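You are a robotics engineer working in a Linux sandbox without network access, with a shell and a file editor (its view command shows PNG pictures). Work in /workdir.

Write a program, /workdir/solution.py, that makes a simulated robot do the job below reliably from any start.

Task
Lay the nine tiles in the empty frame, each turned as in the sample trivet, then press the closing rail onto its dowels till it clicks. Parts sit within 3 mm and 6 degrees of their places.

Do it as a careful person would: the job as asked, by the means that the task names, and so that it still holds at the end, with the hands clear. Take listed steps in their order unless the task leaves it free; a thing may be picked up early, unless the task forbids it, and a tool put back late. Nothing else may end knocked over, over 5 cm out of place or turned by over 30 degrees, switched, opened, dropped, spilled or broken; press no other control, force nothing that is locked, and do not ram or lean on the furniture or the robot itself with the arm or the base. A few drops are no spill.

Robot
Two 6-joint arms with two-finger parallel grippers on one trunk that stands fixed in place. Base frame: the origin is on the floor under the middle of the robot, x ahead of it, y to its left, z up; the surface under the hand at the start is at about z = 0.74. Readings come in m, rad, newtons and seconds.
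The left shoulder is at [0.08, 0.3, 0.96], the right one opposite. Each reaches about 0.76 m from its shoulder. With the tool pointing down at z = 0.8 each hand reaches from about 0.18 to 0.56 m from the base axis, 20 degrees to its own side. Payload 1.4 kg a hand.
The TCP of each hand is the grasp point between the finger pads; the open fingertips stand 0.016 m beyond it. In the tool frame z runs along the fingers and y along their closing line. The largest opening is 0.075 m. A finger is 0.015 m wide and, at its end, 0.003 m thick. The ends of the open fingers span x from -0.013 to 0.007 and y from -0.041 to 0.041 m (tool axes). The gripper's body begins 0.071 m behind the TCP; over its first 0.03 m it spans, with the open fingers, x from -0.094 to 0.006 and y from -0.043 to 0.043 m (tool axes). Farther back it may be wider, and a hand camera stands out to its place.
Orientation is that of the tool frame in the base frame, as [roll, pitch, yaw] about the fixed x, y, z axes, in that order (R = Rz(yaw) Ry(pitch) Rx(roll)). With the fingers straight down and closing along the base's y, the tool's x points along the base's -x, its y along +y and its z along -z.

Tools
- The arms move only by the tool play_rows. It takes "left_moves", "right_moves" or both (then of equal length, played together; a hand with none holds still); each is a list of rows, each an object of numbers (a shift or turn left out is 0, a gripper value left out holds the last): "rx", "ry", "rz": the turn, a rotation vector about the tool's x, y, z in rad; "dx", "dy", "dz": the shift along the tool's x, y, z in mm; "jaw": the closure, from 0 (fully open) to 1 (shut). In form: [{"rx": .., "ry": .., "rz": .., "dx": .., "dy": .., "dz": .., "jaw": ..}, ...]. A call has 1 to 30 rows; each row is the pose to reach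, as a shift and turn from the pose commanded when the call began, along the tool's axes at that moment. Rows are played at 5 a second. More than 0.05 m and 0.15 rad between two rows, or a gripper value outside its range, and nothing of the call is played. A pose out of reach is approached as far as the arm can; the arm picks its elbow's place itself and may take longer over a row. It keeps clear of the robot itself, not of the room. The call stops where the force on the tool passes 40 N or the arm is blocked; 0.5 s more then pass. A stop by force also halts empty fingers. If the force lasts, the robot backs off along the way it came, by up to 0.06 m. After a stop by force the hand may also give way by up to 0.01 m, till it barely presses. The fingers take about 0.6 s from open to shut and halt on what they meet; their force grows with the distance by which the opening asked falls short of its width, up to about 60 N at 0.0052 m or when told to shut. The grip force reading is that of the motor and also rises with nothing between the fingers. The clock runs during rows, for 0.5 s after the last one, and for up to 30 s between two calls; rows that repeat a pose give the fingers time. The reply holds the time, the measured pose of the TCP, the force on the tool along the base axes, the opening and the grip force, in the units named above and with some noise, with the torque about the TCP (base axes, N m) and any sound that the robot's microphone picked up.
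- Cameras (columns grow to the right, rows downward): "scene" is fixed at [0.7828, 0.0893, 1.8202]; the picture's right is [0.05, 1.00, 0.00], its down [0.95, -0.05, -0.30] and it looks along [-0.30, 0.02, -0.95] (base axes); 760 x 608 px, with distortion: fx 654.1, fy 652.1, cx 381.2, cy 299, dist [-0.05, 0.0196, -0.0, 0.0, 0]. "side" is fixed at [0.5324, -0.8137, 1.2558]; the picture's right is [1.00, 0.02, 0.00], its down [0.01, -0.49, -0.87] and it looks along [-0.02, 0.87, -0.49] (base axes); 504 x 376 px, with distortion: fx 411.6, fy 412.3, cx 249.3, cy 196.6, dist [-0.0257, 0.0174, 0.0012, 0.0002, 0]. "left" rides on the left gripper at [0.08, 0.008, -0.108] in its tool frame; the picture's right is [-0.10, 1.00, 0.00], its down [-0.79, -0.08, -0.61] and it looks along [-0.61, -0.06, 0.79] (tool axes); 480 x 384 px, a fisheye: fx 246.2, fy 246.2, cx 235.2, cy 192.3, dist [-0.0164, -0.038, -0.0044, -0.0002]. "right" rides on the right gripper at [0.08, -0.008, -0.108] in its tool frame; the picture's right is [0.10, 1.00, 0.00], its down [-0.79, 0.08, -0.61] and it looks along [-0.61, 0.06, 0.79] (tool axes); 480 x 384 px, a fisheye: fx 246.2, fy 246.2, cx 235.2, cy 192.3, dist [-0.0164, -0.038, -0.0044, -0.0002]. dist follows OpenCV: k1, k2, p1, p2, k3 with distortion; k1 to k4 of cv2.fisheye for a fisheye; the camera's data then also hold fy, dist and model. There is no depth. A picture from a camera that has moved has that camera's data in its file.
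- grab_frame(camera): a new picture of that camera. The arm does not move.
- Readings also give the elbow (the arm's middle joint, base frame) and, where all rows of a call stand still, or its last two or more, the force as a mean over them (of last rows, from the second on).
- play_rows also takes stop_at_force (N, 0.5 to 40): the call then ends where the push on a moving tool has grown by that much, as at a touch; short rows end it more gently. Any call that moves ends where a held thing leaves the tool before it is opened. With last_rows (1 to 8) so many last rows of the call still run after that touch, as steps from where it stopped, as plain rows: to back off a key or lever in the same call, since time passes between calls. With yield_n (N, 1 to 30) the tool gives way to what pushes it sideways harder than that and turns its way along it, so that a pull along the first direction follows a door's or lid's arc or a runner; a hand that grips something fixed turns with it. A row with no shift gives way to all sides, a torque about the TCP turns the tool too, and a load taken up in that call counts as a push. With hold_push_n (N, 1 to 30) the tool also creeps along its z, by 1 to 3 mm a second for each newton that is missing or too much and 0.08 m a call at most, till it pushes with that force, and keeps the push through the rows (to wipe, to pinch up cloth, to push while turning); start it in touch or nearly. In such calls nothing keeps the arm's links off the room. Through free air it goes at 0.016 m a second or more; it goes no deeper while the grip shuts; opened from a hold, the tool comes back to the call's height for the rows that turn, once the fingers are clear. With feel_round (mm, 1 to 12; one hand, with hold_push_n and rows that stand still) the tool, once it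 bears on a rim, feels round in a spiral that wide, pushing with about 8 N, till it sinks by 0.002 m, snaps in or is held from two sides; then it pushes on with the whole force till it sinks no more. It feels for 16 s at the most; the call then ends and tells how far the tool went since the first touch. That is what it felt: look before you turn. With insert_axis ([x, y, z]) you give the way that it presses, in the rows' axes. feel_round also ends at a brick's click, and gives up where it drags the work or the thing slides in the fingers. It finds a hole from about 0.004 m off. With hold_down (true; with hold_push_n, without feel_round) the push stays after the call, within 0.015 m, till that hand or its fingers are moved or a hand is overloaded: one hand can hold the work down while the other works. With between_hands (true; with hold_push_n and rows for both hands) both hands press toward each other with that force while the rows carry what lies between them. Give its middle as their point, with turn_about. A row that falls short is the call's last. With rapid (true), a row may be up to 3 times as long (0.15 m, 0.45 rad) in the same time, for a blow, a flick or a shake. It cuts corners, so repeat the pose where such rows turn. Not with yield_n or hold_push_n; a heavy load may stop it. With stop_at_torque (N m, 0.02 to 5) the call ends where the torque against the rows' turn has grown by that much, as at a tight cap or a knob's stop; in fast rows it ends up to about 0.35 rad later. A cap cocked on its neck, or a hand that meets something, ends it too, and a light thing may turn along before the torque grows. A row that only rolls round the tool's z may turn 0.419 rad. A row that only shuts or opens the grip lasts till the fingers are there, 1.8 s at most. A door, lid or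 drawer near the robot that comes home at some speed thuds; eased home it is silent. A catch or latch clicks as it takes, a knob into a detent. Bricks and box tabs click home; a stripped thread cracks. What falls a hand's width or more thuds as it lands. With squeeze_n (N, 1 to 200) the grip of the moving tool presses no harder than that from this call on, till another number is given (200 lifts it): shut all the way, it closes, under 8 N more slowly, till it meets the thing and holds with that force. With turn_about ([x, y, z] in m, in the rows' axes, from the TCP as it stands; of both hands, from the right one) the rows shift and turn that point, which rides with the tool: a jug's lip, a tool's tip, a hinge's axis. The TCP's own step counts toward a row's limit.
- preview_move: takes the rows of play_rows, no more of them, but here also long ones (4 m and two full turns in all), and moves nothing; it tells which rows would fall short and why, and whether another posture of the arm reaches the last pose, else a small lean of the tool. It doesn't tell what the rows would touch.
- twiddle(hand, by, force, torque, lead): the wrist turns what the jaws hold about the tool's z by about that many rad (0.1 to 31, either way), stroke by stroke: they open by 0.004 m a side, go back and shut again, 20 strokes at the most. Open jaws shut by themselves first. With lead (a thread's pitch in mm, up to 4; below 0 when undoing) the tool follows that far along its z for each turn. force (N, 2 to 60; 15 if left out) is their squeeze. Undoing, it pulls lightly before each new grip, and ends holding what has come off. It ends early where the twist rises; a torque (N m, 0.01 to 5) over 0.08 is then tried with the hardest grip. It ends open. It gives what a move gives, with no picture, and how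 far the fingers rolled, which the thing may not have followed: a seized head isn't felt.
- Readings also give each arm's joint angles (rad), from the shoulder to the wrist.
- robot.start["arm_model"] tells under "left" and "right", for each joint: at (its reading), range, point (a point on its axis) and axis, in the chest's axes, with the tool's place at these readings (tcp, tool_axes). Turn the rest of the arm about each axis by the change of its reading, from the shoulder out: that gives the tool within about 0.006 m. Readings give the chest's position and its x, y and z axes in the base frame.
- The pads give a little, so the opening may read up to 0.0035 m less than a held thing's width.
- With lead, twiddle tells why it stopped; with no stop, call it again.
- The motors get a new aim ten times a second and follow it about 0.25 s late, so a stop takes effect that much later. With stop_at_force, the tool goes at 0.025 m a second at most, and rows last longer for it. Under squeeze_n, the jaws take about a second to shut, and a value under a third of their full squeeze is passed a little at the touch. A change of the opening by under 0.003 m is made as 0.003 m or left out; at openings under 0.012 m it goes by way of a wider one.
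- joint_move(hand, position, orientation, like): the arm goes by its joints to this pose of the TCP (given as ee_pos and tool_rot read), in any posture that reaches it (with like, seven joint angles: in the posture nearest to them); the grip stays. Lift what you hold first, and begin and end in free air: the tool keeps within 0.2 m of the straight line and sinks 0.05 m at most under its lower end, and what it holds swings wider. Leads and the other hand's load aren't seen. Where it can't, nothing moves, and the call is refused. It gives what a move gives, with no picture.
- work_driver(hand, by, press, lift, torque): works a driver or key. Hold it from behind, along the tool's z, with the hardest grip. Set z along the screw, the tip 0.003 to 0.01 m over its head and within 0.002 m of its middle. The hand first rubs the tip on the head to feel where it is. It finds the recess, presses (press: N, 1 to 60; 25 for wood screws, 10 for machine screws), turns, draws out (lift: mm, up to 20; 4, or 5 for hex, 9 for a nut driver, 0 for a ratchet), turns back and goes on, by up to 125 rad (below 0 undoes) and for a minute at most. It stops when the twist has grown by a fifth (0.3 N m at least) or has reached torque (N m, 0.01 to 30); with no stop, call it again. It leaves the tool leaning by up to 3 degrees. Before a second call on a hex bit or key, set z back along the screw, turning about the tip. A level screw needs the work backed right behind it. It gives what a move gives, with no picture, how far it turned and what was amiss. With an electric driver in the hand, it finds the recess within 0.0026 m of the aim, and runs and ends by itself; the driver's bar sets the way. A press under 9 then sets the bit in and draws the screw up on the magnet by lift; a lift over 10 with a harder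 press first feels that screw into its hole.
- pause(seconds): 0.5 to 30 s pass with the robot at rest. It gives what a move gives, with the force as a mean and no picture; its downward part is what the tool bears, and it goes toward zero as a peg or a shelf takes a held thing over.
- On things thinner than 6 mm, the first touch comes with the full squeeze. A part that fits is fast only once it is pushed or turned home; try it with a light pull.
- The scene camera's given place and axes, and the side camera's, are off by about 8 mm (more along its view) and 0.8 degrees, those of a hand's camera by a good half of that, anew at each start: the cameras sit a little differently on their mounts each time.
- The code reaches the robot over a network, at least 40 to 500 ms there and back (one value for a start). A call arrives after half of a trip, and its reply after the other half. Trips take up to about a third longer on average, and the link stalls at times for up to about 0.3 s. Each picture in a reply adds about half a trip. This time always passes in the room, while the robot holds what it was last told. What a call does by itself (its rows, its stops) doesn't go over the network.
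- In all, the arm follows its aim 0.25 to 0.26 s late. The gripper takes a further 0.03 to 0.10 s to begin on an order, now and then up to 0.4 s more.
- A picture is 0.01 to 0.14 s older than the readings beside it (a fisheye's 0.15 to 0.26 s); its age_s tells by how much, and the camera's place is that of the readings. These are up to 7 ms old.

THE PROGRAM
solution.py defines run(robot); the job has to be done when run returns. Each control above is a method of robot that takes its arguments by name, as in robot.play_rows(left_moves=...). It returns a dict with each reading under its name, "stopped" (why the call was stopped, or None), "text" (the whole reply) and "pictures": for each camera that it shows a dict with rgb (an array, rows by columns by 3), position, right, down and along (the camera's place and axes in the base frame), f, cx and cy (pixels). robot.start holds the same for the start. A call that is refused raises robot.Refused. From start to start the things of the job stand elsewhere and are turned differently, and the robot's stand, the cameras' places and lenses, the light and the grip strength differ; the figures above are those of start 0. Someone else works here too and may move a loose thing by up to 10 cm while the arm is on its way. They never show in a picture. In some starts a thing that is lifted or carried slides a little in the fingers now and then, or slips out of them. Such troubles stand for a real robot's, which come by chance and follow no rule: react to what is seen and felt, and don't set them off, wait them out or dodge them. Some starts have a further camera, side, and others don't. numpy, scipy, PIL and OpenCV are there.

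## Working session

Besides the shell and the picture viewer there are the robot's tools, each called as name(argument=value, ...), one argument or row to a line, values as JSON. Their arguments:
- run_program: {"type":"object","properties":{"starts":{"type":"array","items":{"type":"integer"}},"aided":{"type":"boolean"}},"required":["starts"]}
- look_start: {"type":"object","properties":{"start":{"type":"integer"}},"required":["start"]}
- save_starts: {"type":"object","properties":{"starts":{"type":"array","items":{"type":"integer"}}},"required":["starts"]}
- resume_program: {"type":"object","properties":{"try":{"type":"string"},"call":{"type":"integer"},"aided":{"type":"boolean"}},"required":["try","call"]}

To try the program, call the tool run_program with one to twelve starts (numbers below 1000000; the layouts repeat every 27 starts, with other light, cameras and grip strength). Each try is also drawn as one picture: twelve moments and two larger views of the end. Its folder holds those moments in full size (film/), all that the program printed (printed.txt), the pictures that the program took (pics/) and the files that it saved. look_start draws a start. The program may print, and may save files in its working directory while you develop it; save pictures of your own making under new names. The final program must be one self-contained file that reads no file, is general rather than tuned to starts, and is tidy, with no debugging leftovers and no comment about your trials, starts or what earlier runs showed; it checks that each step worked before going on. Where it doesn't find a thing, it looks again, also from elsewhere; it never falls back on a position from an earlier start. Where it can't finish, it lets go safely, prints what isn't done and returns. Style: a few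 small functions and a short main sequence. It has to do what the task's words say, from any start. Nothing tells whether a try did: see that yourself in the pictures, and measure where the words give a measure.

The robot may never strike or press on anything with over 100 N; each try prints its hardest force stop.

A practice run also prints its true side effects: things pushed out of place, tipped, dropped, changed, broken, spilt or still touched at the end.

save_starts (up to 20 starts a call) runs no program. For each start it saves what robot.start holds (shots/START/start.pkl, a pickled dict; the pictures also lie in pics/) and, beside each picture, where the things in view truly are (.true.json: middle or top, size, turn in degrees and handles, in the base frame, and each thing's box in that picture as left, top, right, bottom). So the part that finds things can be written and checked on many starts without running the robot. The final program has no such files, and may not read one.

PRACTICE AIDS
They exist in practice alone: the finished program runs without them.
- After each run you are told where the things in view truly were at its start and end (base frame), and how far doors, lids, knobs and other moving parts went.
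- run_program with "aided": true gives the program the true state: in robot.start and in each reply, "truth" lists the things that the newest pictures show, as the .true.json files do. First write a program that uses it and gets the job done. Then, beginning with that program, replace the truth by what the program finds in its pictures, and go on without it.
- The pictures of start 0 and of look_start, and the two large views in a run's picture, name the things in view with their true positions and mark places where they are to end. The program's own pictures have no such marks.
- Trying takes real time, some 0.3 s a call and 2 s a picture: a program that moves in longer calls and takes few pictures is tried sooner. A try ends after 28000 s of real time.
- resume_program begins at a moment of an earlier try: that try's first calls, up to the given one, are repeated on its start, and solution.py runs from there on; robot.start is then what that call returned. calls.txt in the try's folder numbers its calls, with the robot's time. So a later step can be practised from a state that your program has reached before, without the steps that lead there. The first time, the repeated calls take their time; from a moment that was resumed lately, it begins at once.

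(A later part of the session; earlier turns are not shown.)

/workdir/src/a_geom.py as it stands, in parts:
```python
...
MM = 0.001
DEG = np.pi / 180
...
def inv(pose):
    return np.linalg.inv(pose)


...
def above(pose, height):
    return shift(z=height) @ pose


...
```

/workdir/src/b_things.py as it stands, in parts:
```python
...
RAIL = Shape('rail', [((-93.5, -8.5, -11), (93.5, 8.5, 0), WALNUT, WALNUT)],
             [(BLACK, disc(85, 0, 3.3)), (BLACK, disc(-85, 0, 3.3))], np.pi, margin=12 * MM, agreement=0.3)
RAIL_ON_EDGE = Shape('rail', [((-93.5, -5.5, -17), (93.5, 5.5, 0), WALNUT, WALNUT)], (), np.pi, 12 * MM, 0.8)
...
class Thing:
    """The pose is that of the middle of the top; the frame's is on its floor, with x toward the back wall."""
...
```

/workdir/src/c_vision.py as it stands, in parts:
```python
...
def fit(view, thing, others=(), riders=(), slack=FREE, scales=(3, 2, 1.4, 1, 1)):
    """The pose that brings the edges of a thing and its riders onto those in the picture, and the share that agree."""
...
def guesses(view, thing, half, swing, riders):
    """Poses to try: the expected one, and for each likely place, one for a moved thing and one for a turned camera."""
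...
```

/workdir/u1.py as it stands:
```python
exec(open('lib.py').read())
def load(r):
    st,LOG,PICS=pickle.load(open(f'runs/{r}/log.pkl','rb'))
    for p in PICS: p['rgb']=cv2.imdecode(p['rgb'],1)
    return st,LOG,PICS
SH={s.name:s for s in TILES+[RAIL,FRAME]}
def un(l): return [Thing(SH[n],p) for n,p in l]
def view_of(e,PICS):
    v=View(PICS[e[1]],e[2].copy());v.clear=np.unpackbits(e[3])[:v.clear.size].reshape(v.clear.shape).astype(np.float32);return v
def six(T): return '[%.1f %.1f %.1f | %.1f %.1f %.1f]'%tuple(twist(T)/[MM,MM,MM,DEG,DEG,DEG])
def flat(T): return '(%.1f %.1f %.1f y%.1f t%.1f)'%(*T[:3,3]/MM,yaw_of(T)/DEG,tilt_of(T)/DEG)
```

View /workdir/v/a.png

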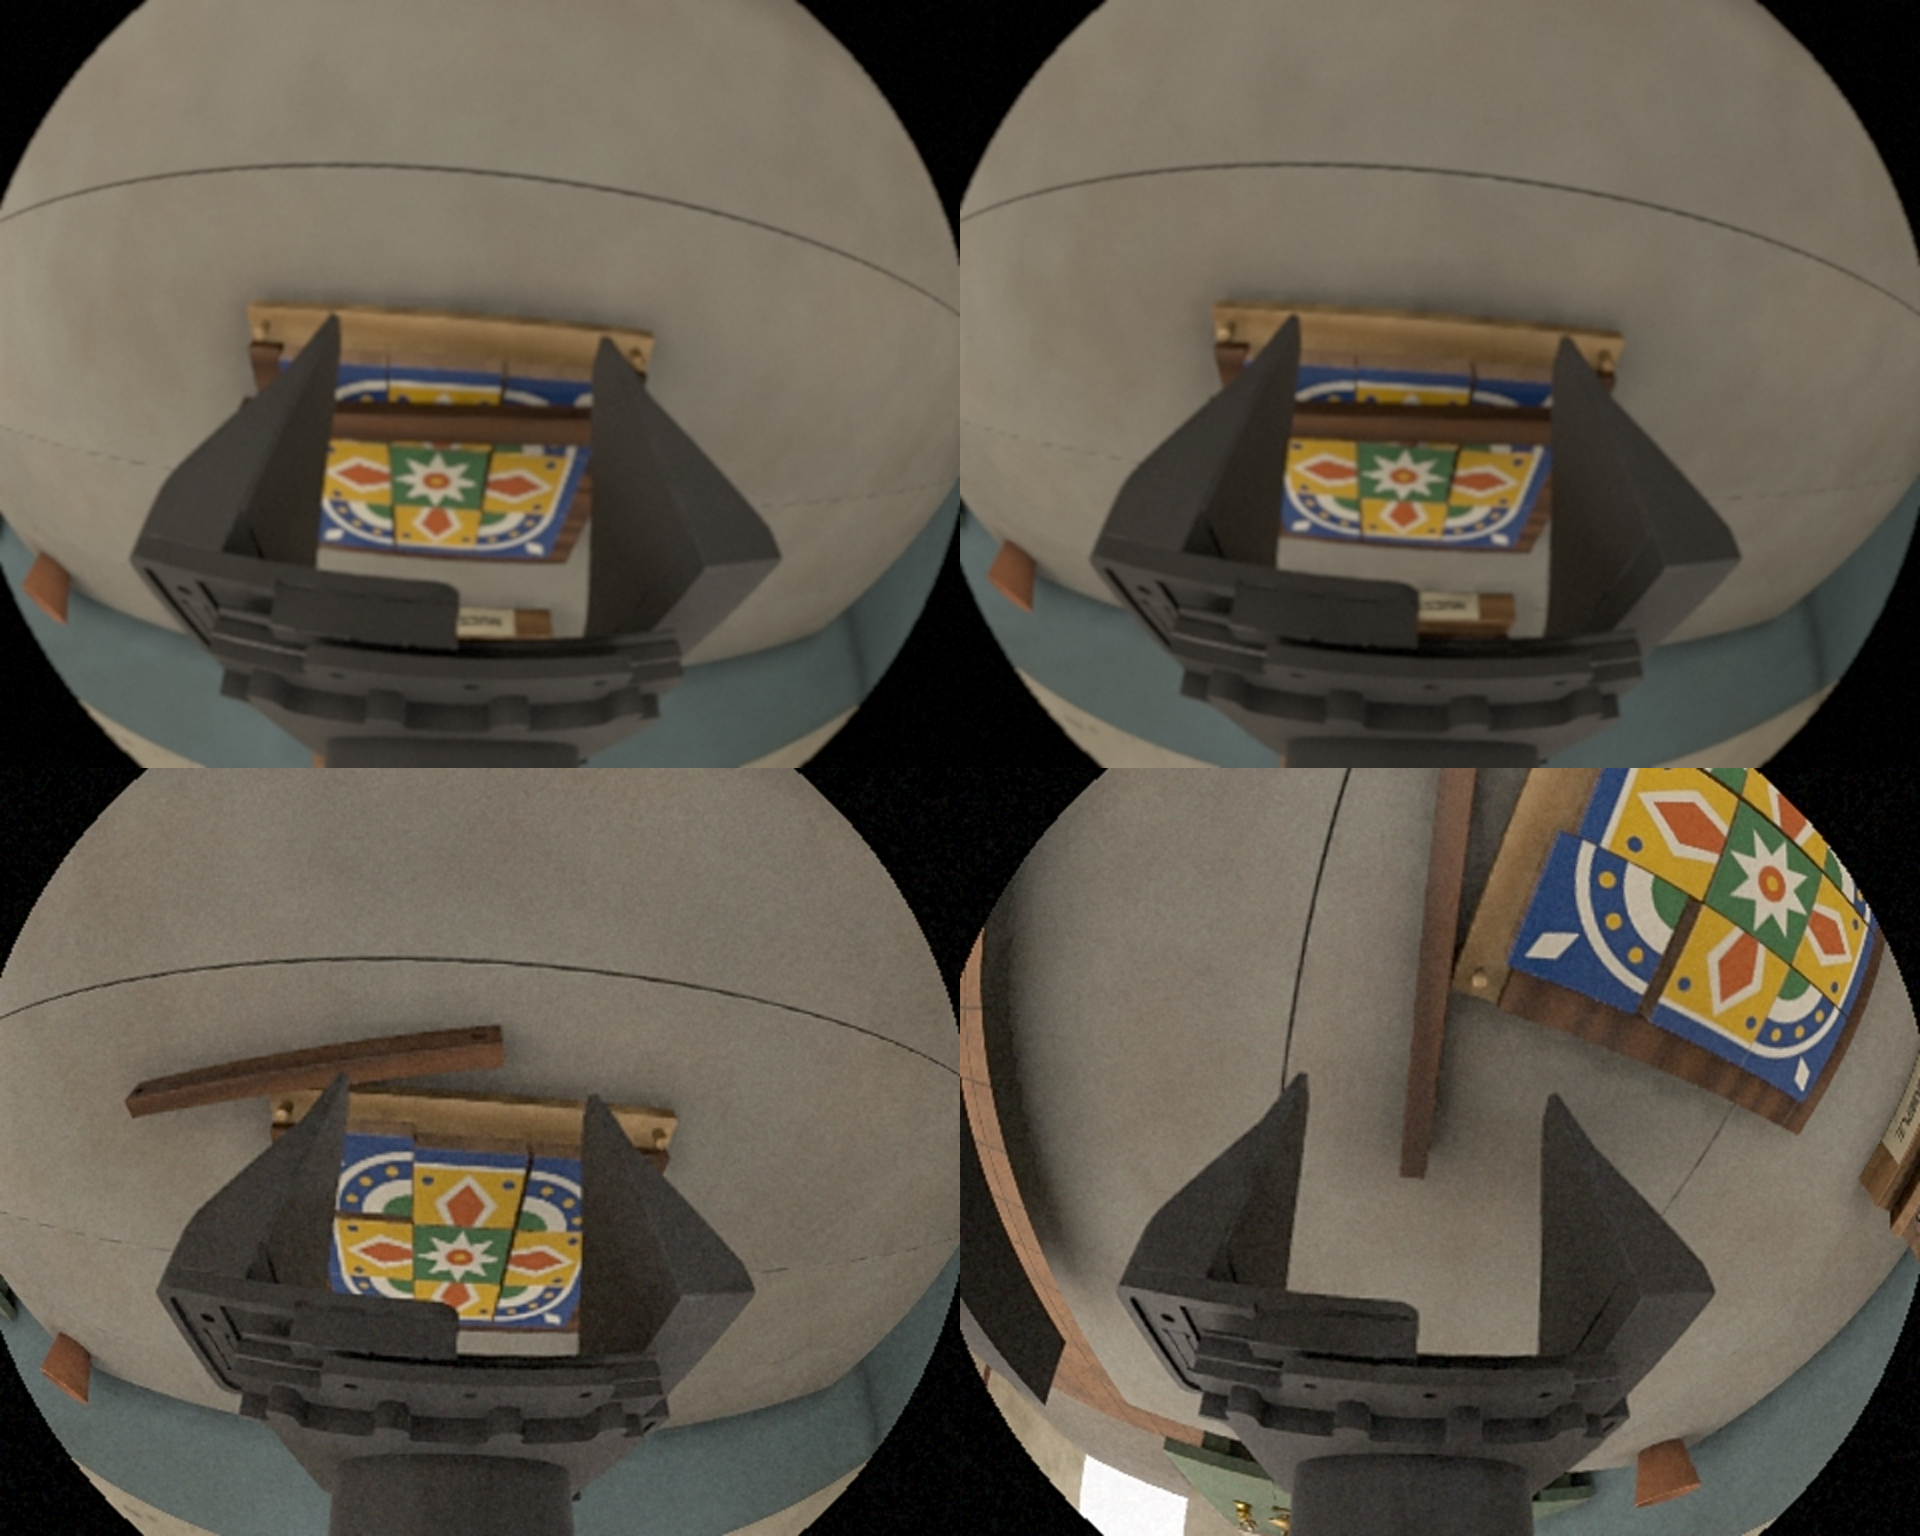

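```bash
cd /workdir; awk '/INJECT drop at 20 73/{f=1} f' runs/024_start72/printed.txt | cut -c1-150 | head -24; cat lib.py | head -20
cat > t38.py <<'E'
exec(open('u1.py').read())
import glob,os
for r in sys.argv[1:]:
    st,LOG,PICS=pickle.load(open(f'runs/{r}/log.pkl','rb'))
    L=[e for e in LOG if e[0]=='locate']
    for i,e in enumerate(L):
        if e[4][0][0]=='rail' and abs(e[7]-.025)<1e-6 and i+1<len(L) and L[i+1][4][0][0]=='rail' and abs(L[i+1][7]-.025)<1e-6 and abs(L[i+1][4][0][1][2,3]-e[4][0][1][2,3]+.006)<1e-5:
            print(r,e[1],end=' ')
            PICS[e[1]]['rgb']=cv2.imdecode(PICS[e[1]]['rgb'],1)
            v=view_of(e,PICS);O=un(e[5]);p=e[4][0][1]
            for sh,q in((RAIL_ON_EDGE,p),(RAIL,above(p,-6*MM))):
                th=Thing(sh,q);best=max((fit(v,Thing(sh,g),O)[::-1] for g in guesses(v,th,.025,8*DEG,())),key=lambda x:x[0])
                print('%.2f'%best[0],six(inv(q)@best[1]),end='   ')
            print(flush=True)
E
timeout 500 python3 t38.py $(ls runs | grep -E "^02[1234]")
```

```text
  428 INJECT drop at 20 73
Trying again: injected drop.
  444 STATE at call 243
  455     p72 frame ag 0.95 [0.1 -5.9 -1.1 | -0.7 0.4 0.1]
  455     p72 blue tile ag 0.92 [-0.6 -0.1 0.3 | -0.2 -0.2 -0.2]
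  455     p72 blue tile ag 0.91 [0.5 1.7 -1.1 | 0.4 -0.2 -0.3]
  455     p72 yellow tile ag 0.89 [0.3 3.4 -2.0 | 1.2 -0.1 0.0]
  455    tile (50.8 50.8 11.0 y-0.1 t0.0) (51.0 -51.5 11.0 y-90.0 t0.0) (50.4 -0.6 11.0 y-90.7 t0.0) tips [-129.2    3.8   62.1]
  455     p72 yellow tile ag 0.00 NOT FOUND
  455     p72 yellow tile ag 0.00 NOT FOUND
  461 MAP frame (470.3 64.2 750.0 y0.1 t0.0) missing [0, 0, 0, 0] call 248
  461 STEP put_down left yellow tile (486.1 162.0 751.0 y-179.6 t0.0) lean 38 -> None (300.0 0.0 751.0 y-179.9 t0.0)
  461 TRUTH [('y', 61, -14, 6, -91.0, 0), ('b', 61, 37, 6, 0.0, 0), ('b', 62, -65, 6, -90.0, 0), ('y', 21, 77, 14, 179.0, 13), ('e', 10, -14, 0, -90.0
  470     p73 yellow tile ag 0.06 NOT FOUND
Trying again: the yellow tile does not lie where it was.
  482 STATE at call 255
  491     p75 frame ag 0.94 [0.3 0.3 -0.1 | -0.1 0.0 0.1]
  491     p75 blue tile ag 0.90 [0.0 0.1 -0.0 | -0.1 -0.4 -0.1]
  491     p75 blue tile ag 0.89 [0.6 1.9 -1.2 | 0.8 -0.4 -0.0]
  491     p75 yellow tile ag 0.88 [0.1 2.0 -1.2 | 0.8 -0.2 -0.2]
  491    tile (50.8 50.9 11.0 y-0.0 t0.0) (50.9 -51.5 11.0 y-90.0 t0.0) (50.4 -0.6 11.0 y-90.8 t0.0) tips [-129.    -0.7   58.4]
  491     p75 yellow tile ag 0.00 NOT FOUND
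  491     p75 yellow tile ag 0.00 NOT FOUND
  498 MAP frame (470.3 64.3 750.0 y0.2 t0.0) missing [0, 0, 0, 0] call 259
import pickle,glob,json,time,sys
for _f in sorted(glob.glob('/workdir/src/[a-y]_*.py')): exec(compile(open(_f).read(),_f,'exec'))
np.set_printoptions(precision=1,suppress=True,linewidth=200)
def overlay(view,things,z=2,col=(0,255,0)):
    im=cv2.resize(view.picture['rgb'],None,fx=z,fy=z,interpolation=cv2.INTER_CUBIC)
    m=cv2.resize(view.clear,None,fx=z,fy=z)<.5; im[m]=(im[m]*[1,.7,.7]).astype(np.uint8)
    for t in things:
        P=apply(t.pose,t.shape.points);ok=cast(view.pose[:3,3],P-view.pose[:3,3],things)[1]>.995
        for p in view.pixels(P[ok]): cv2.circle(im,tuple(np.clip((p+.5)*z*16-8,-1e5,1e5).astype(int)),10,col,-1,cv2.LINE_AA,4)
    return im
def sheet(ims,n,name='v/a.png'):
    h=max(i.shape[0] for i in ims);w=max(i.shape[1] for i in ims)
    ims=[np.pad(i,((0,h-i.shape[0]),(0,w-i.shape[1]),(0,0))) for i in ims];ims+=[ims[0]*0]*(-len(ims)%n)
    cv2.imwrite(name,np.vstack([np.hstack(ims[i:i+n]) for i in range(0,len(ims),n)])[:,:,::-1])
def truth_of(s):
    T={}
    for f in sorted(glob.glob(f'shots/{s}/pics/*.true.json')):
        for t in json.load(open(f))['things']: T[(t['name'],tuple(t['centre']))]=t
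    return list(T.values())
021_start17 19 0.71 [-2.9 -2.7 35.9 | -7.3 1.8 0.5]   0.87 [1.3 -2.4 1.0 | -0.4 2.1 0.4]   
021_start21 19 0.68 [-10.7 -3.8 16.5 | -13.8 9.1 1.5]   0.95 [1.3 -5.5 1.4 | -0.9 1.8 0.1]   
021_start48 19 0.71 [-12.3 -6.5 24.1 | -3.5 11.8 0.2]   0.94 [3.4 -5.0 3.1 | -0.3 0.4 0.4]   
021_start48 23 0.58 [-10.8 1.8 15.3 | -6.5 7.9 2.1]   0.89 [-1.0 1.9 3.4 | -1.0 0.1 0.3]   
021_start75 20 0.57 [-9.8 0.3 14.5 | -6.2 8.8 0.1]   0.81 [1.5 0.2 -0.4 | -0.7 0.0 -1.8]   
022_start17 15 0.63 [-14.6 -0.5 25.6 | -5.5 2.5 0.0]   0.91 [-3.5 0.8 -4.9 | 1.1 4.7 0.0]   
022_start2 12 0.64 [0.3 -3.8 -7.3 | -0.0 1.5 -0.1]   0.86 [0.3 -0.9 -1.7 | 0.0 1.9 -0.1]   
022_start21 15 0.82 [-5.7 -2.1 43.8 | -1.6 3.5 -0.1]   0.98 [1.0 0.1 -3.2 | 0.1 3.8 -0.2]   
022_start23 12 0.66 [8.8 1.2 25.0 | -10.8 2.1 0.3]   0.91 [1.5 0.4 -1.9 | -0.3 2.3 0.0]   
022_start48 15 0.77 [-1.9 -2.5 27.9 | -5.3 3.2 0.1]   0.98 [1.6 -0.8 -3.6 | 0.6 3.4 -0.1]   
022_start5 12 0.39 [0.6 3.3 -6.5 | -0.5 1.5 0.2]   0.74 [0.3 0.5 -2.3 | 0.7 0.5 0.2]   
022_start7 12 0.52 [-5.6 -2.8 -6.6 | -0.3 -0.4 0.0]   0.77 [-0.3 0.2 -3.2 | -0.4 1.5 0.1]   
022_start75 15 0.68 [1.2 -2.5 -9.6 | -0.3 1.4 -0.2]   0.96 [0.3 0.6 -1.9 | 0.3 1.9 -0.2]   
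023_start100 151 0.70 [6.9 -4.8 -6.0 | -0.6 1.1 0.1]   0.76 [7.3 -1.8 -2.7 | -0.1 -0.4 0.1]   
023_start101 171 0.54 [8.4 1.0 42.1 | 6.1 -0.1 2.3]   0.75 [0.2 -2.6 -2.6 | 5.1 -5.8 3.1]   
023_start102 144 0.86 [-31.3 -0.4 20.5 | -9.8 2.9 -0.6]   0.93 [1.3 -0.2 2.0 | 0.6 2.1 -0.9]   
023_start103 134 0.38 [-8.1 2.6 -4.1 | 3.0 3.7 0.2]   0.73 [-3.5 0.1 -3.0 | 0.0 3.0 0.2]   
023_start105 145 0.63 [19.5 -3.2 50.8 | -1.5 -0.5 0.2]   0.93 [0.6 -1.2 3.3 | -0.3 3.1 0.2]   
023_start107 135 0.40 [-4.6 -2.2 -2.8 | 0.2 -0.1 0.3]   0.88 [2.1 0.9 2.9 | -0.0 3.7 0.2]   
023_start84 117 0.51 [5.9 -5.0 -11.3 | 0.4 1.4 0.3]   0.87 [1.1 -2.0 0.6 | 0.2 2.4 0.5]   
023_start86 153 0.44 [-2.1 1.6 -5.1 | -1.9 1.9 0.0]   0.75 [-1.6 -1.6 3.0 | 0.2 3.6 0.1]   
023_start87 137 0.57 [0.8 -2.4 -6.7 | 0.4 0.9 -0.2]   0.97 [0.9 0.6 0.4 | 0.6 1.8 -0.2]   
023_start91 146 0.55 [-0.2 -5.8 -6.3 | -0.1 0.8 0.1]   0.86 [0.3 -2.6 2.9 | 0.1 3.2 0.1]   
023_start91 151 0.51 [4.6 -5.3 -10.7 | 0.2 0.7 0.3]   0.85 [0.2 -2.0 1.8 | 0.4 2.3 0.2]   
023_start94 140 0.50 [-6.4 1.8 -4.3 | -2.1 2.1 0.3]   0.88 [-5.8 -1.4 4.4 | 0.3 4.2 0.3]   
023_start98 159 0.50 [4.2 -3.2 -4.7 | -0.7 3.1 0.2]   0.76 [4.2 -6.1 -2.3 | -1.2 0.6 0.1]   
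023_start98 165 0.29 [0.7 7.5 -3.6 | 0.8 0.3 1.0]   0.84 [1.0 11.8 5.1 | -0.6 2.2 -0.1]   
024_start103 242 0.36 [-25.7 1.2 1.3 | 0.3 0.5 0.7]   0.71 [-3.5 -0.3 -7.2 | 0.6 3.1 0.9]   
024_start103 248 0.46 [8.4 -9.1 -2.8 | -0.0 -0.4 2.0]   0.78 [-5.0 2.8 4.2 | -15.1 -5.6 1.1]   
024_start105 179 0.57 [19.7 -2.5 50.7 | -1.9 -0.6 0.0]   0.92 [0.7 -0.6 2.9 | 0.3 3.2 0.1]   
024_start105 185 0.41 [1.9 4.6 -3.9 | -0.3 1.1 -0.2]   0.79 [2.5 1.4 5.1 | 0.5 3.5 0.0]   
024_start107 174 0.69 [-31.5 1.1 26.3 | -11.6 2.1 0.3]   0.87 [1.0 0.8 4.5 | 0.6 3.6 0.3]   
024_start54 168 0.67 [-5.6 -5.7 1.0 | -0.6 4.0 0.0]   0.89 [-0.9 -2.8 1.2 | -0.4 2.8 0.0]   
024_start54 174 0.25 [0.1 -1.5 -6.5 | 1.7 -0.9 1.9]   0.47 [-3.3 -6.2 18.2 | -0.4 -3.3 1.7]   
024_start54 179 0.16 [11.7 1.0 -0.4 | 0.0 0.0 3.5]   0.48 [14.8 7.0 -3.5 | -0.2 -3.1 2.1]   
024_start55 164 0.51 [2.5 -9.3 0.7 | 0.0 1.4 -0.5]   0.76 [7.7 -6.8 1.7 | 0.1 0.5 -0.4]   
024_start55 170 0.67 [3.9 -0.0 -0.9 | 1.1 0.2 -3.0]   0.78 [-1.7 -2.6 -4.4 | 0.3 3.1 -2.9]   
024_start55 175 0.82 [-8.3 1.3 32.7 | -6.9 1.6 0.1]   0.87 [1.7 1.5 -1.5 | 0.3 0.5 0.0]   
024_start55 181 0.22 [1.8 -0.7 -5.5 | -0.2 0.6 -0.7]   0.72 [2.7 -4.5 3.0 | -0.0 3.0 -0.4]   
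024_start56 151 0.30 [-6.9 -8.0 2.8 | 0.8 1.0 3.0]   0.59 [2.4 -5.0 2.2 | -0.3 3.3 2.9]   
024_start56 157 0.63 [-4.0 -2.3 8.8 | 10.8 -7.1 0.3]   0.47 [-1.3 -0.7 1.0 | -0.4 2.6 -1.5]   
024_start56 162 0.71 [1.8 -1.8 -6.8 | 0.2 0.8 0.1]   0.46 [1.9 1.2 -0.7 | 0.2 0.9 0.1]   
024_start56 167 0.67 [1.4 -1.4 -4.5 | -1.3 0.5 -0.2]   0.46 [7.3 1.2 -5.9 | 0.3 0.1 -0.2]   
024_start56 172 0.42 [-1.0 -0.7 -4.2 | 0.1 -0.7 -0.7]   0.40 [-0.5 2.0 -0.9 | 0.2 0.3 -0.8]   
024_start56 177 0.61 [2.8 -1.5 2.6 | 4.8 -5.4 0.9]   0.44 [8.4 0.5 -2.2 | 0.4 3.5 -0.3]   
024_start56 182 0.49 [-0.7 -1.1 -9.9 | 1.2 -2.3 -0.5]   0.44 [-0.3 1.7 -6.2 | 0.1 -0.7 -0.7]   
024_start56 187 0.59 [-2.5 -1.2 -1.6 | 0.4 0.2 -0.4]   0.51 [9.7 1.7 -9.2 | 0.1 -0.9 -0.4]   
024_start56 192 0.57 [9.0 -0.3 5.8 | 6.6 -10.0 0.2]   0.44 [8.8 0.8 -5.6 | 0.2 0.1 -1.5]   
024_start56 197 0.57 [3.2 -1.3 -1.4 | 4.7 -6.8 0.0]   0.45 [10.7 0.8 -0.6 | -0.2 -1.0 -1.0]   
024_start56 202 0.74 [3.0 -0.5 -4.7 | -0.3 0.6 -0.7]   0.62 [5.6 2.2 -2.1 | 0.4 -0.3 -0.6]   
024_start56 207 0.66 [12.2 -2.8 9.6 | 7.6 -7.8 1.1]   0.46 [-4.0 -1.9 -5.7 | 0.3 0.3 -0.3]   
024_start56 212 0.62 [3.8 -3.1 -0.2 | 4.0 -5.2 0.7]   0.36 [-4.2 -1.8 -6.5 | 0.4 0.4 -0.3]   
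024_start61 206 0.56 [-3.2 -2.8 -0.9 | -0.5 1.1 -0.2]   0.85 [1.9 -0.2 2.0 | 0.2 2.3 -0.2]   
024_start61 212 0.44 [0.7 -4.0 -2.9 | -0.6 0.2 -0.3]   0.76 [-3.0 -1.0 3.3 | -0.3 -2.4 -0.1]   
024_start68 184 0.51 [11.8 -9.6 -3.4 | 0.2 1.3 -0.1]   0.71 [12.1 -6.7 1.6 | 0.5 1.0 -0.0]   
024_start68 190 0.54 [-5.3 -4.0 2.6 | 0.2 0.5 -0.4]   0.78 [2.2 -1.1 3.5 | -0.7 2.0 -0.4]   
024_start84 169 0.67 [-3.6 -3.8 -0.5 | -0.2 1.3 0.5]   0.89 [1.6 -1.0 0.3 | 0.6 1.4 0.4]   
024_start87 186 0.24 [-0.0 -0.4 -6.2 | -0.3 1.0 2.5]   0.93 [0.1 0.3 0.9 | 0.7 2.1 -0.1]   
024_start87 199 0.30 [1.4 7.1 4.3 | 0.2 0.2 2.4]   0.60 [0.7 10.0 7.1 | -0.3 -1.6 2.3]   
024_start87 205 0.54 [-0.3 -3.4 -6.2 | 0.2 0.8 -0.1]   0.92 [0.1 -0.3 2.4 | 0.8 2.5 -0.1]   
024_start94 164 0.53 [29.5 -1.8 36.7 | -7.4 2.3 0.5]   0.88 [-5.4 -1.9 3.3 | 0.0 3.8 0.4]   
024_start94 170 0.55 [-3.9 -5.0 -1.9 | -0.1 0.3 0.1]   0.79 [-1.0 -1.8 2.8 | -0.7 1.7 0.0]   
024_start94 176 0.55 [5.3 -2.1 53.1 | -0.6 -0.1 -0.0]   0.80 [-3.5 -0.4 5.6 | -0.2 4.2 -0.0]   
```

```bash
cd /workdir; for s in 55 61 68 87 94 103 105 54; do echo "== $s"; grep -E "STEP|INJECT|Trying|TEXT|TRUTH" runs/024_start$s/printed.txt | grep -v "^Trying again: the [a-z]* arm stopped" | grep -v "injected drop" | sed -E "s/\('[gyb]', -?[0-9]+, -?[0-9]+, 6, -?[0-9.]+, 0\),? ?//g; s/\('e'[^)]*\)//; s/ -> .*//" | awk '/INJECT|Trying|TEXT/{n=3} n>0{print; n--}' | grep -v snap | cut -c1-130 ; done | head -150
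```

```text
== 55
   78 INJECT drop at -67 -72
  110 STEP put_down right blue tile (399.2 -209.3 767.6 y-91.1 t11.9) lean 20
  110 TRUTH [('b', -52, -88, 13, -91.0, 16), ]
  421 INJECT drop at -20 -57
  456 STEP put_down right yellow tile (450.9 -192.8 766.5 y-175.4 t8.1) lean 20
  456 TRUTH [('y', -2, -71, 11, -176.0, 9), ]
  492    TEXT 229 ['stopped in row 8 (right hand): the force on the tool passed its limit at 40 N (the readings are from after the
  530 STEP lay_tile right yellow tile (301.3 -203.9 751.0 y-0.7 t0.0) lean 10
  530 TRUTH [('y', -153, -82, -5, -1.0, 0), ]
  942 INJECT drop at -71 -19
  978 STEP put_down right blue tile (388.9 -149.8 761.0 y167.0 t0.0) lean 20
  978 TRUTH []
 1259 INJECT drop at -107 -53
 1291 STEP set_rail right rail (357.1 -211.6 759.6 y93.2 t6.4) lean 10
 1291 TRUTH [('c', -92, -88, -5, -90.0, 0), ]
Trying again: the fingers did not close on the rail.
 1345 STEP put_down right rail (365.3 -210.6 750.6 y90.1 t2.9) lean 0
 1345 TRUTH [('c', -88, -89, -5, -90.0, 0), ]
== 61
   71 INJECT drop at -12 -1
  103 STEP put_down right blue tile (439.6 -166.1 761.0 y-0.6 t0.0) lean 20
  103 TRUTH [('c', -79, -127, -5, -18.0, 0), ]
  210 INJECT drop at 11 -13
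  240 STEP put_down right blue tile (463.2 -177.0 761.0 y-93.1 t0.0) lean 20
  240 TRUTH [('c', -79, -127, -5, -18.0, 0), ]
  781 INJECT drop at -98 -108
  812 STEP put_down right blue tile (350.4 -266.5 759.2 y-174.3 t20.4) lean 20
  812 TRUTH [('b', -88, -76, 5, -174.0, 25), ('c', -80, -130, -5, -16.0, 0), ]
Trying again: the fingers did not get down beside the blue tile.
  862 STEP put_down right blue tile (350.5 -266.5 759.2 y-174.0 t21.4) lean 10
  862 TRUTH [('b', -88, -76, 5, -174.0, 25), ('c', -80, -130, -5, -16.0, 0), ]
  877    TEXT 485 ['stopped in row 4 (right hand): the force on the tool passed its limit at 40 N (the readings are from after the
  903 STEP put_down left blue tile (350.2 -266.3 759.7 y-173.9 t21.3) lean 30
  903 TRUTH [('b', -88, -76, 5, -174.0, 25), ('c', -80, -130, -5, -16.0, 0), ]
Trying again: the fingers did not get down beside the blue tile.
Trying again: the green tile does not lie in its cell.
  966 STEP put_down right blue tile (350.7 -266.6 759.1 y-174.1 t20.7) lean 10
  966 TRUTH [('b', -88, -76, 5, -174.0, 25), ('c', -80, -130, -5, -16.0, 0), ]
  979    TEXT 525 ['stopped in row 4 (right hand): the force on the tool passed its limit at 40 N (the readings are from after the
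 1003 STEP put_down right blue tile (350.4 -266.4 759.3 y-174.2 t21.4) lean 0
 1003 TRUTH [('b', -88, -76, 5, -174.0, 25), ('c', -80, -130, -5, -16.0, 0), ]
Trying again: the fingers did not get down beside the blue tile.
 1045 STEP put_down right blue tile (350.3 -266.3 759.6 y-174.0 t21.9) lean 0
 1045 TRUTH [('b', -88, -76, 5, -174.0, 25), ('c', -80, -130, -5, -16.0, 0), ]
Trying again: the fingers did not get down beside the blue tile.
 1092 STEP put_down right blue tile (350.3 -266.4 759.7 y-173.9 t21.7) lean 10
 1092 TRUTH [('b', -88, -76, 5, -174.0, 25), ('c', -80, -130, -5, -16.0, 0), ]
Trying again: the fingers did not get down beside the blue tile.
 1134 STEP put_down left blue tile (350.1 -266.3 759.6 y-173.9 t21.9) lean 38
 1134 TRUTH [('b', -88, -76, 5, -174.0, 25), ('c', -80, -130, -5, -16.0, 0), ]
 1224    TEXT 640 ['stopped in row 6 (right hand): the held thing left the tool; the commanded pose is now the measured one']
 1250 STEP lay_tile right blue tile (277.0 -207.5 751.0 y176.7 t0.0) lean 0
 1250 TRUTH [('c', -80, -130, -5, -16.0, 0), ]
Trying again: the blue tile does not lie where it was.
 1279 STEP lay_tile right blue tile (314.2 -138.4 751.0 y176.9 t0.0) lean 20
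 1279 TRUTH [('b', -124, 51, -5, 176.0, 0), ('c', -80, -130, -5, -16.0, 0), ]
 1441 INJECT drop at -119 -67
 1471 STEP set_rail right rail (346.4 -239.3 751.0 y-86.1 t0.0) lean 0
 1471 TRUTH [('c', -93, -49, -5, -87.0, 0), ]
== 68
  287 INJECT drop at 2 5
  327 STEP put_down right yellow tile (532.4 -98.3 761.0 y-80.4 t0.0) lean 20
  327 TRUTH [('g', -149, 97, -5, -72.0, 0), ('y', 146, 87, -5, 49.0, 0), ]
  761 INJECT drop at -23 -22
  802 STEP put_down right green tile (502.3 -105.6 765.5 y-3.2 t12.2) lean 20
  802 TRUTH [('g', -38, -2, 12, -93.0, 13), ('y', 145, 87, -5, 49.0, 0), ]
 1015 INJECT drop at -79 -13
 1056 STEP put_down right blue tile (434.5 -104.7 761.8 y93.8 t16.9) lean 20
 1056 TRUTH [('b', -100, 0, 6, 95.0, 23), ('y', 146, 87, -5, 49.0, 0), ]
 1084    TEXT 451 ['stopped in row 1 (right hand): the force on the tool passed its limit at 40 N (the readings are from after the
 1118 STEP put_down right blue tile (434.5 -104.9 761.7 y93.9 t17.5) lean 20
 1118 TRUTH [('b', -101, 1, 6, 95.0, 23), ('y', 145, 88, -5, 49.0, 0), ]
 1580 INJECT drop at -94 -20
 1616 STEP set_rail right rail (417.9 -137.0 751.1 y-89.8 t2.0) lean 0
 1616 TRUTH [('c', -120, -29, -5, -90.0, 180), ]
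== 87
  237 INJECT drop at 33 -108
  272 STEP put_down right yellow tile (492.4 -159.8 751.0 y-89.7 t0.0) lean 20
  272 TRUTH [('y', 46, -102, 8, -90.0, 32), ]
  327 INJECT drop at -102 -72
  361 STEP lay_tile right yellow tile (347.3 -130.0 751.0 y-75.3 t0.0) lean 20
  361 TRUTH [('y', -92, -76, 6, -76.0, 27), ]
  467    TEXT 255 ['stopped in row 10 (right hand): the held thing left the tool; the commanded pose is now the measured one']
  496 STEP lay_tile right yellow tile (332.5 -136.9 751.0 y144.0 t0.0) lean 20
  496 TRUTH [('y', -114, -85, -5, 145.0, 0), ]
  519 INJECT drop at -3 -84
  553 STEP put_down right yellow tile (454.7 -137.6 761.0 y168.4 t0.0) lean 20
  553 TRUTH [('y', 9, -83, 13, 169.0, 0), ]
  569    TEXT 297 ['stopped in row 6 (right hand): the held thing left the tool; the commanded pose is now the measured one']
  597 STEP put_down right yellow tile (420.9 -123.8 770.4 y166.8 t0.3) lean 20
  597 TRUTH [('y', -17, -74, 13, 169.0, 14), ]
  621    TEXT 321 ['stopped in row 6 (right hand): the held thing left the tool; the commanded pose is now the measured one']
  650 STEP put_down right yellow tile (420.1 -125.3 761.0 y158.9 t0.0) lean 10
  650 TRUTH [('y', -29, -71, 13, 159.0, 12), ]
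 1222 INJECT drop at -47 -27
Trying again: the blue tile does not lie in its cell.
Trying again: the blue tile does not lie in its cell.
 1289 STEP drag left blue tile (452.6 16.4 761.0 y96.6 t0.0) lean 0
 1289 TRUTH [('c', -25, -22, 17, -82.0, 0), ]
Trying again: the blue tile does not lie where it was.
 1332 STEP put_down right rail (429.4 -72.6 766.0 y95.1 t1.9) lean 0
 1332 TRUTH [('c', -25, -22, 17, -82.0, 0), ]
== 94
Trying again: the yellow tile does not lie where it was.
  310 STEP lay_tile right yellow tile (314.2 -193.6 751.0 y38.8 t0.0) lean 20
  310 TRUTH [('g', 56, 149, -5, 33.0, 0), ]
  328 INJECT drop at 25 -4
  362 STEP put_down right yellow tile (475.1 -49.8 767.8 y9.0 t13.2) lean 20
  362 TRUTH [('g', 56, 148, -5, 33.0, 0), ('y', 23, -16, 13, 10.0, 14), ]
  420 INJECT drop at -100 -82
  452 STEP lay_tile left yellow tile (350.2 -120.3 760.4 y14.2 t20.1) lean 20
  452 TRUTH [('g', 57, 148, -5, 33.0, 0), ('y', -99, -85, 5, 16.0, 25), ]
  576 INJECT drop at -79 27
  611 STEP put_down left green tile (389.8 -12.2 761.0 y-8.8 t0.0) lean 20
  611 TRUTH []
  986 INJECT drop at -87 -88
 1016 STEP put_down right rail (364.5 -137.4 750.8 y-62.3 t2.3) lean 0
 1016 TRUTH [('c', -90, -103, -5, 118.0, 0), ]
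== 103
   62    TEXT 27 ['stopped in row 6 (left hand): the held thing left the tool; the commanded pose is now the measured one']
   72 STEP lay_tile left blue tile (592.3 252.5 751.0 y10.7 t0.0) lean 20
   72 TRUTH []
  244 INJECT drop at 47 41
Trying again: the blue tile does not lie in its cell.
  423    TEXT 189 ['left hand out of reach, approached as far as the arm can: row 23 (row 23: the arm would meet the other arm; sh
  440    TEXT 194 ['left hand out of reach, approached as far as the arm can: row 21 (row 21: the arm would meet the other arm; sh
  599 TRUTH [('y', 38, 19, 17, -97.0, 0), ]
Trying again: nothing that is needed is in sight and in reach.
  656 STEP drag left blue tile (538.6 117.8 761.0 y-0.4 t0.0) lean 0
  656 TRUTH [('y', 46, 45, 17, -97.0, 0), ]
Trying again: the blue tile does not lie where it was.
  707 STEP put_down left yellow tile (529.4 109.0 771.5 y-98.4 t0.8) lean 20
  707 TRUTH [('y', 34, 25, 17, -97.0, 0), ]
  928 INJECT drop at 17 -13
  965 STEP put_down right yellow tile (494.9 46.8 769.1 y-176.9 t14.5) lean 20
  965 TRUTH [('y', 4, -38, 13, -176.0, 16), ]
Trying again: the green tile does not lie where it was.
 1180 STEP lay_tile left green tile (483.6 345.5 751.0 y-23.4 t0.0) lean 20
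 1180 TRUTH []
 1195    TEXT 534 ['stopped in row 6 (left hand): the held thing left the tool; the commanded pose is now the measured one']
 1223 STEP lay_tile left green tile (475.4 347.5 751.0 y-25.4 t0.0) lean 20
 1223 TRUTH []
 1244 INJECT drop at -59 12
 1278 STEP put_down right green tile (426.1 87.3 761.0 y-5.6 t0.0) lean 20
 1278 TRUTH []
 1648 INJECT drop at -104 -14
 1678 STEP set_rail left rail (383.2 47.8 755.9 y81.2 t1.8) lean 0
 1678 TRUTH [('c', -109, -40, 3, 84.0, 25), ]
== 105
```

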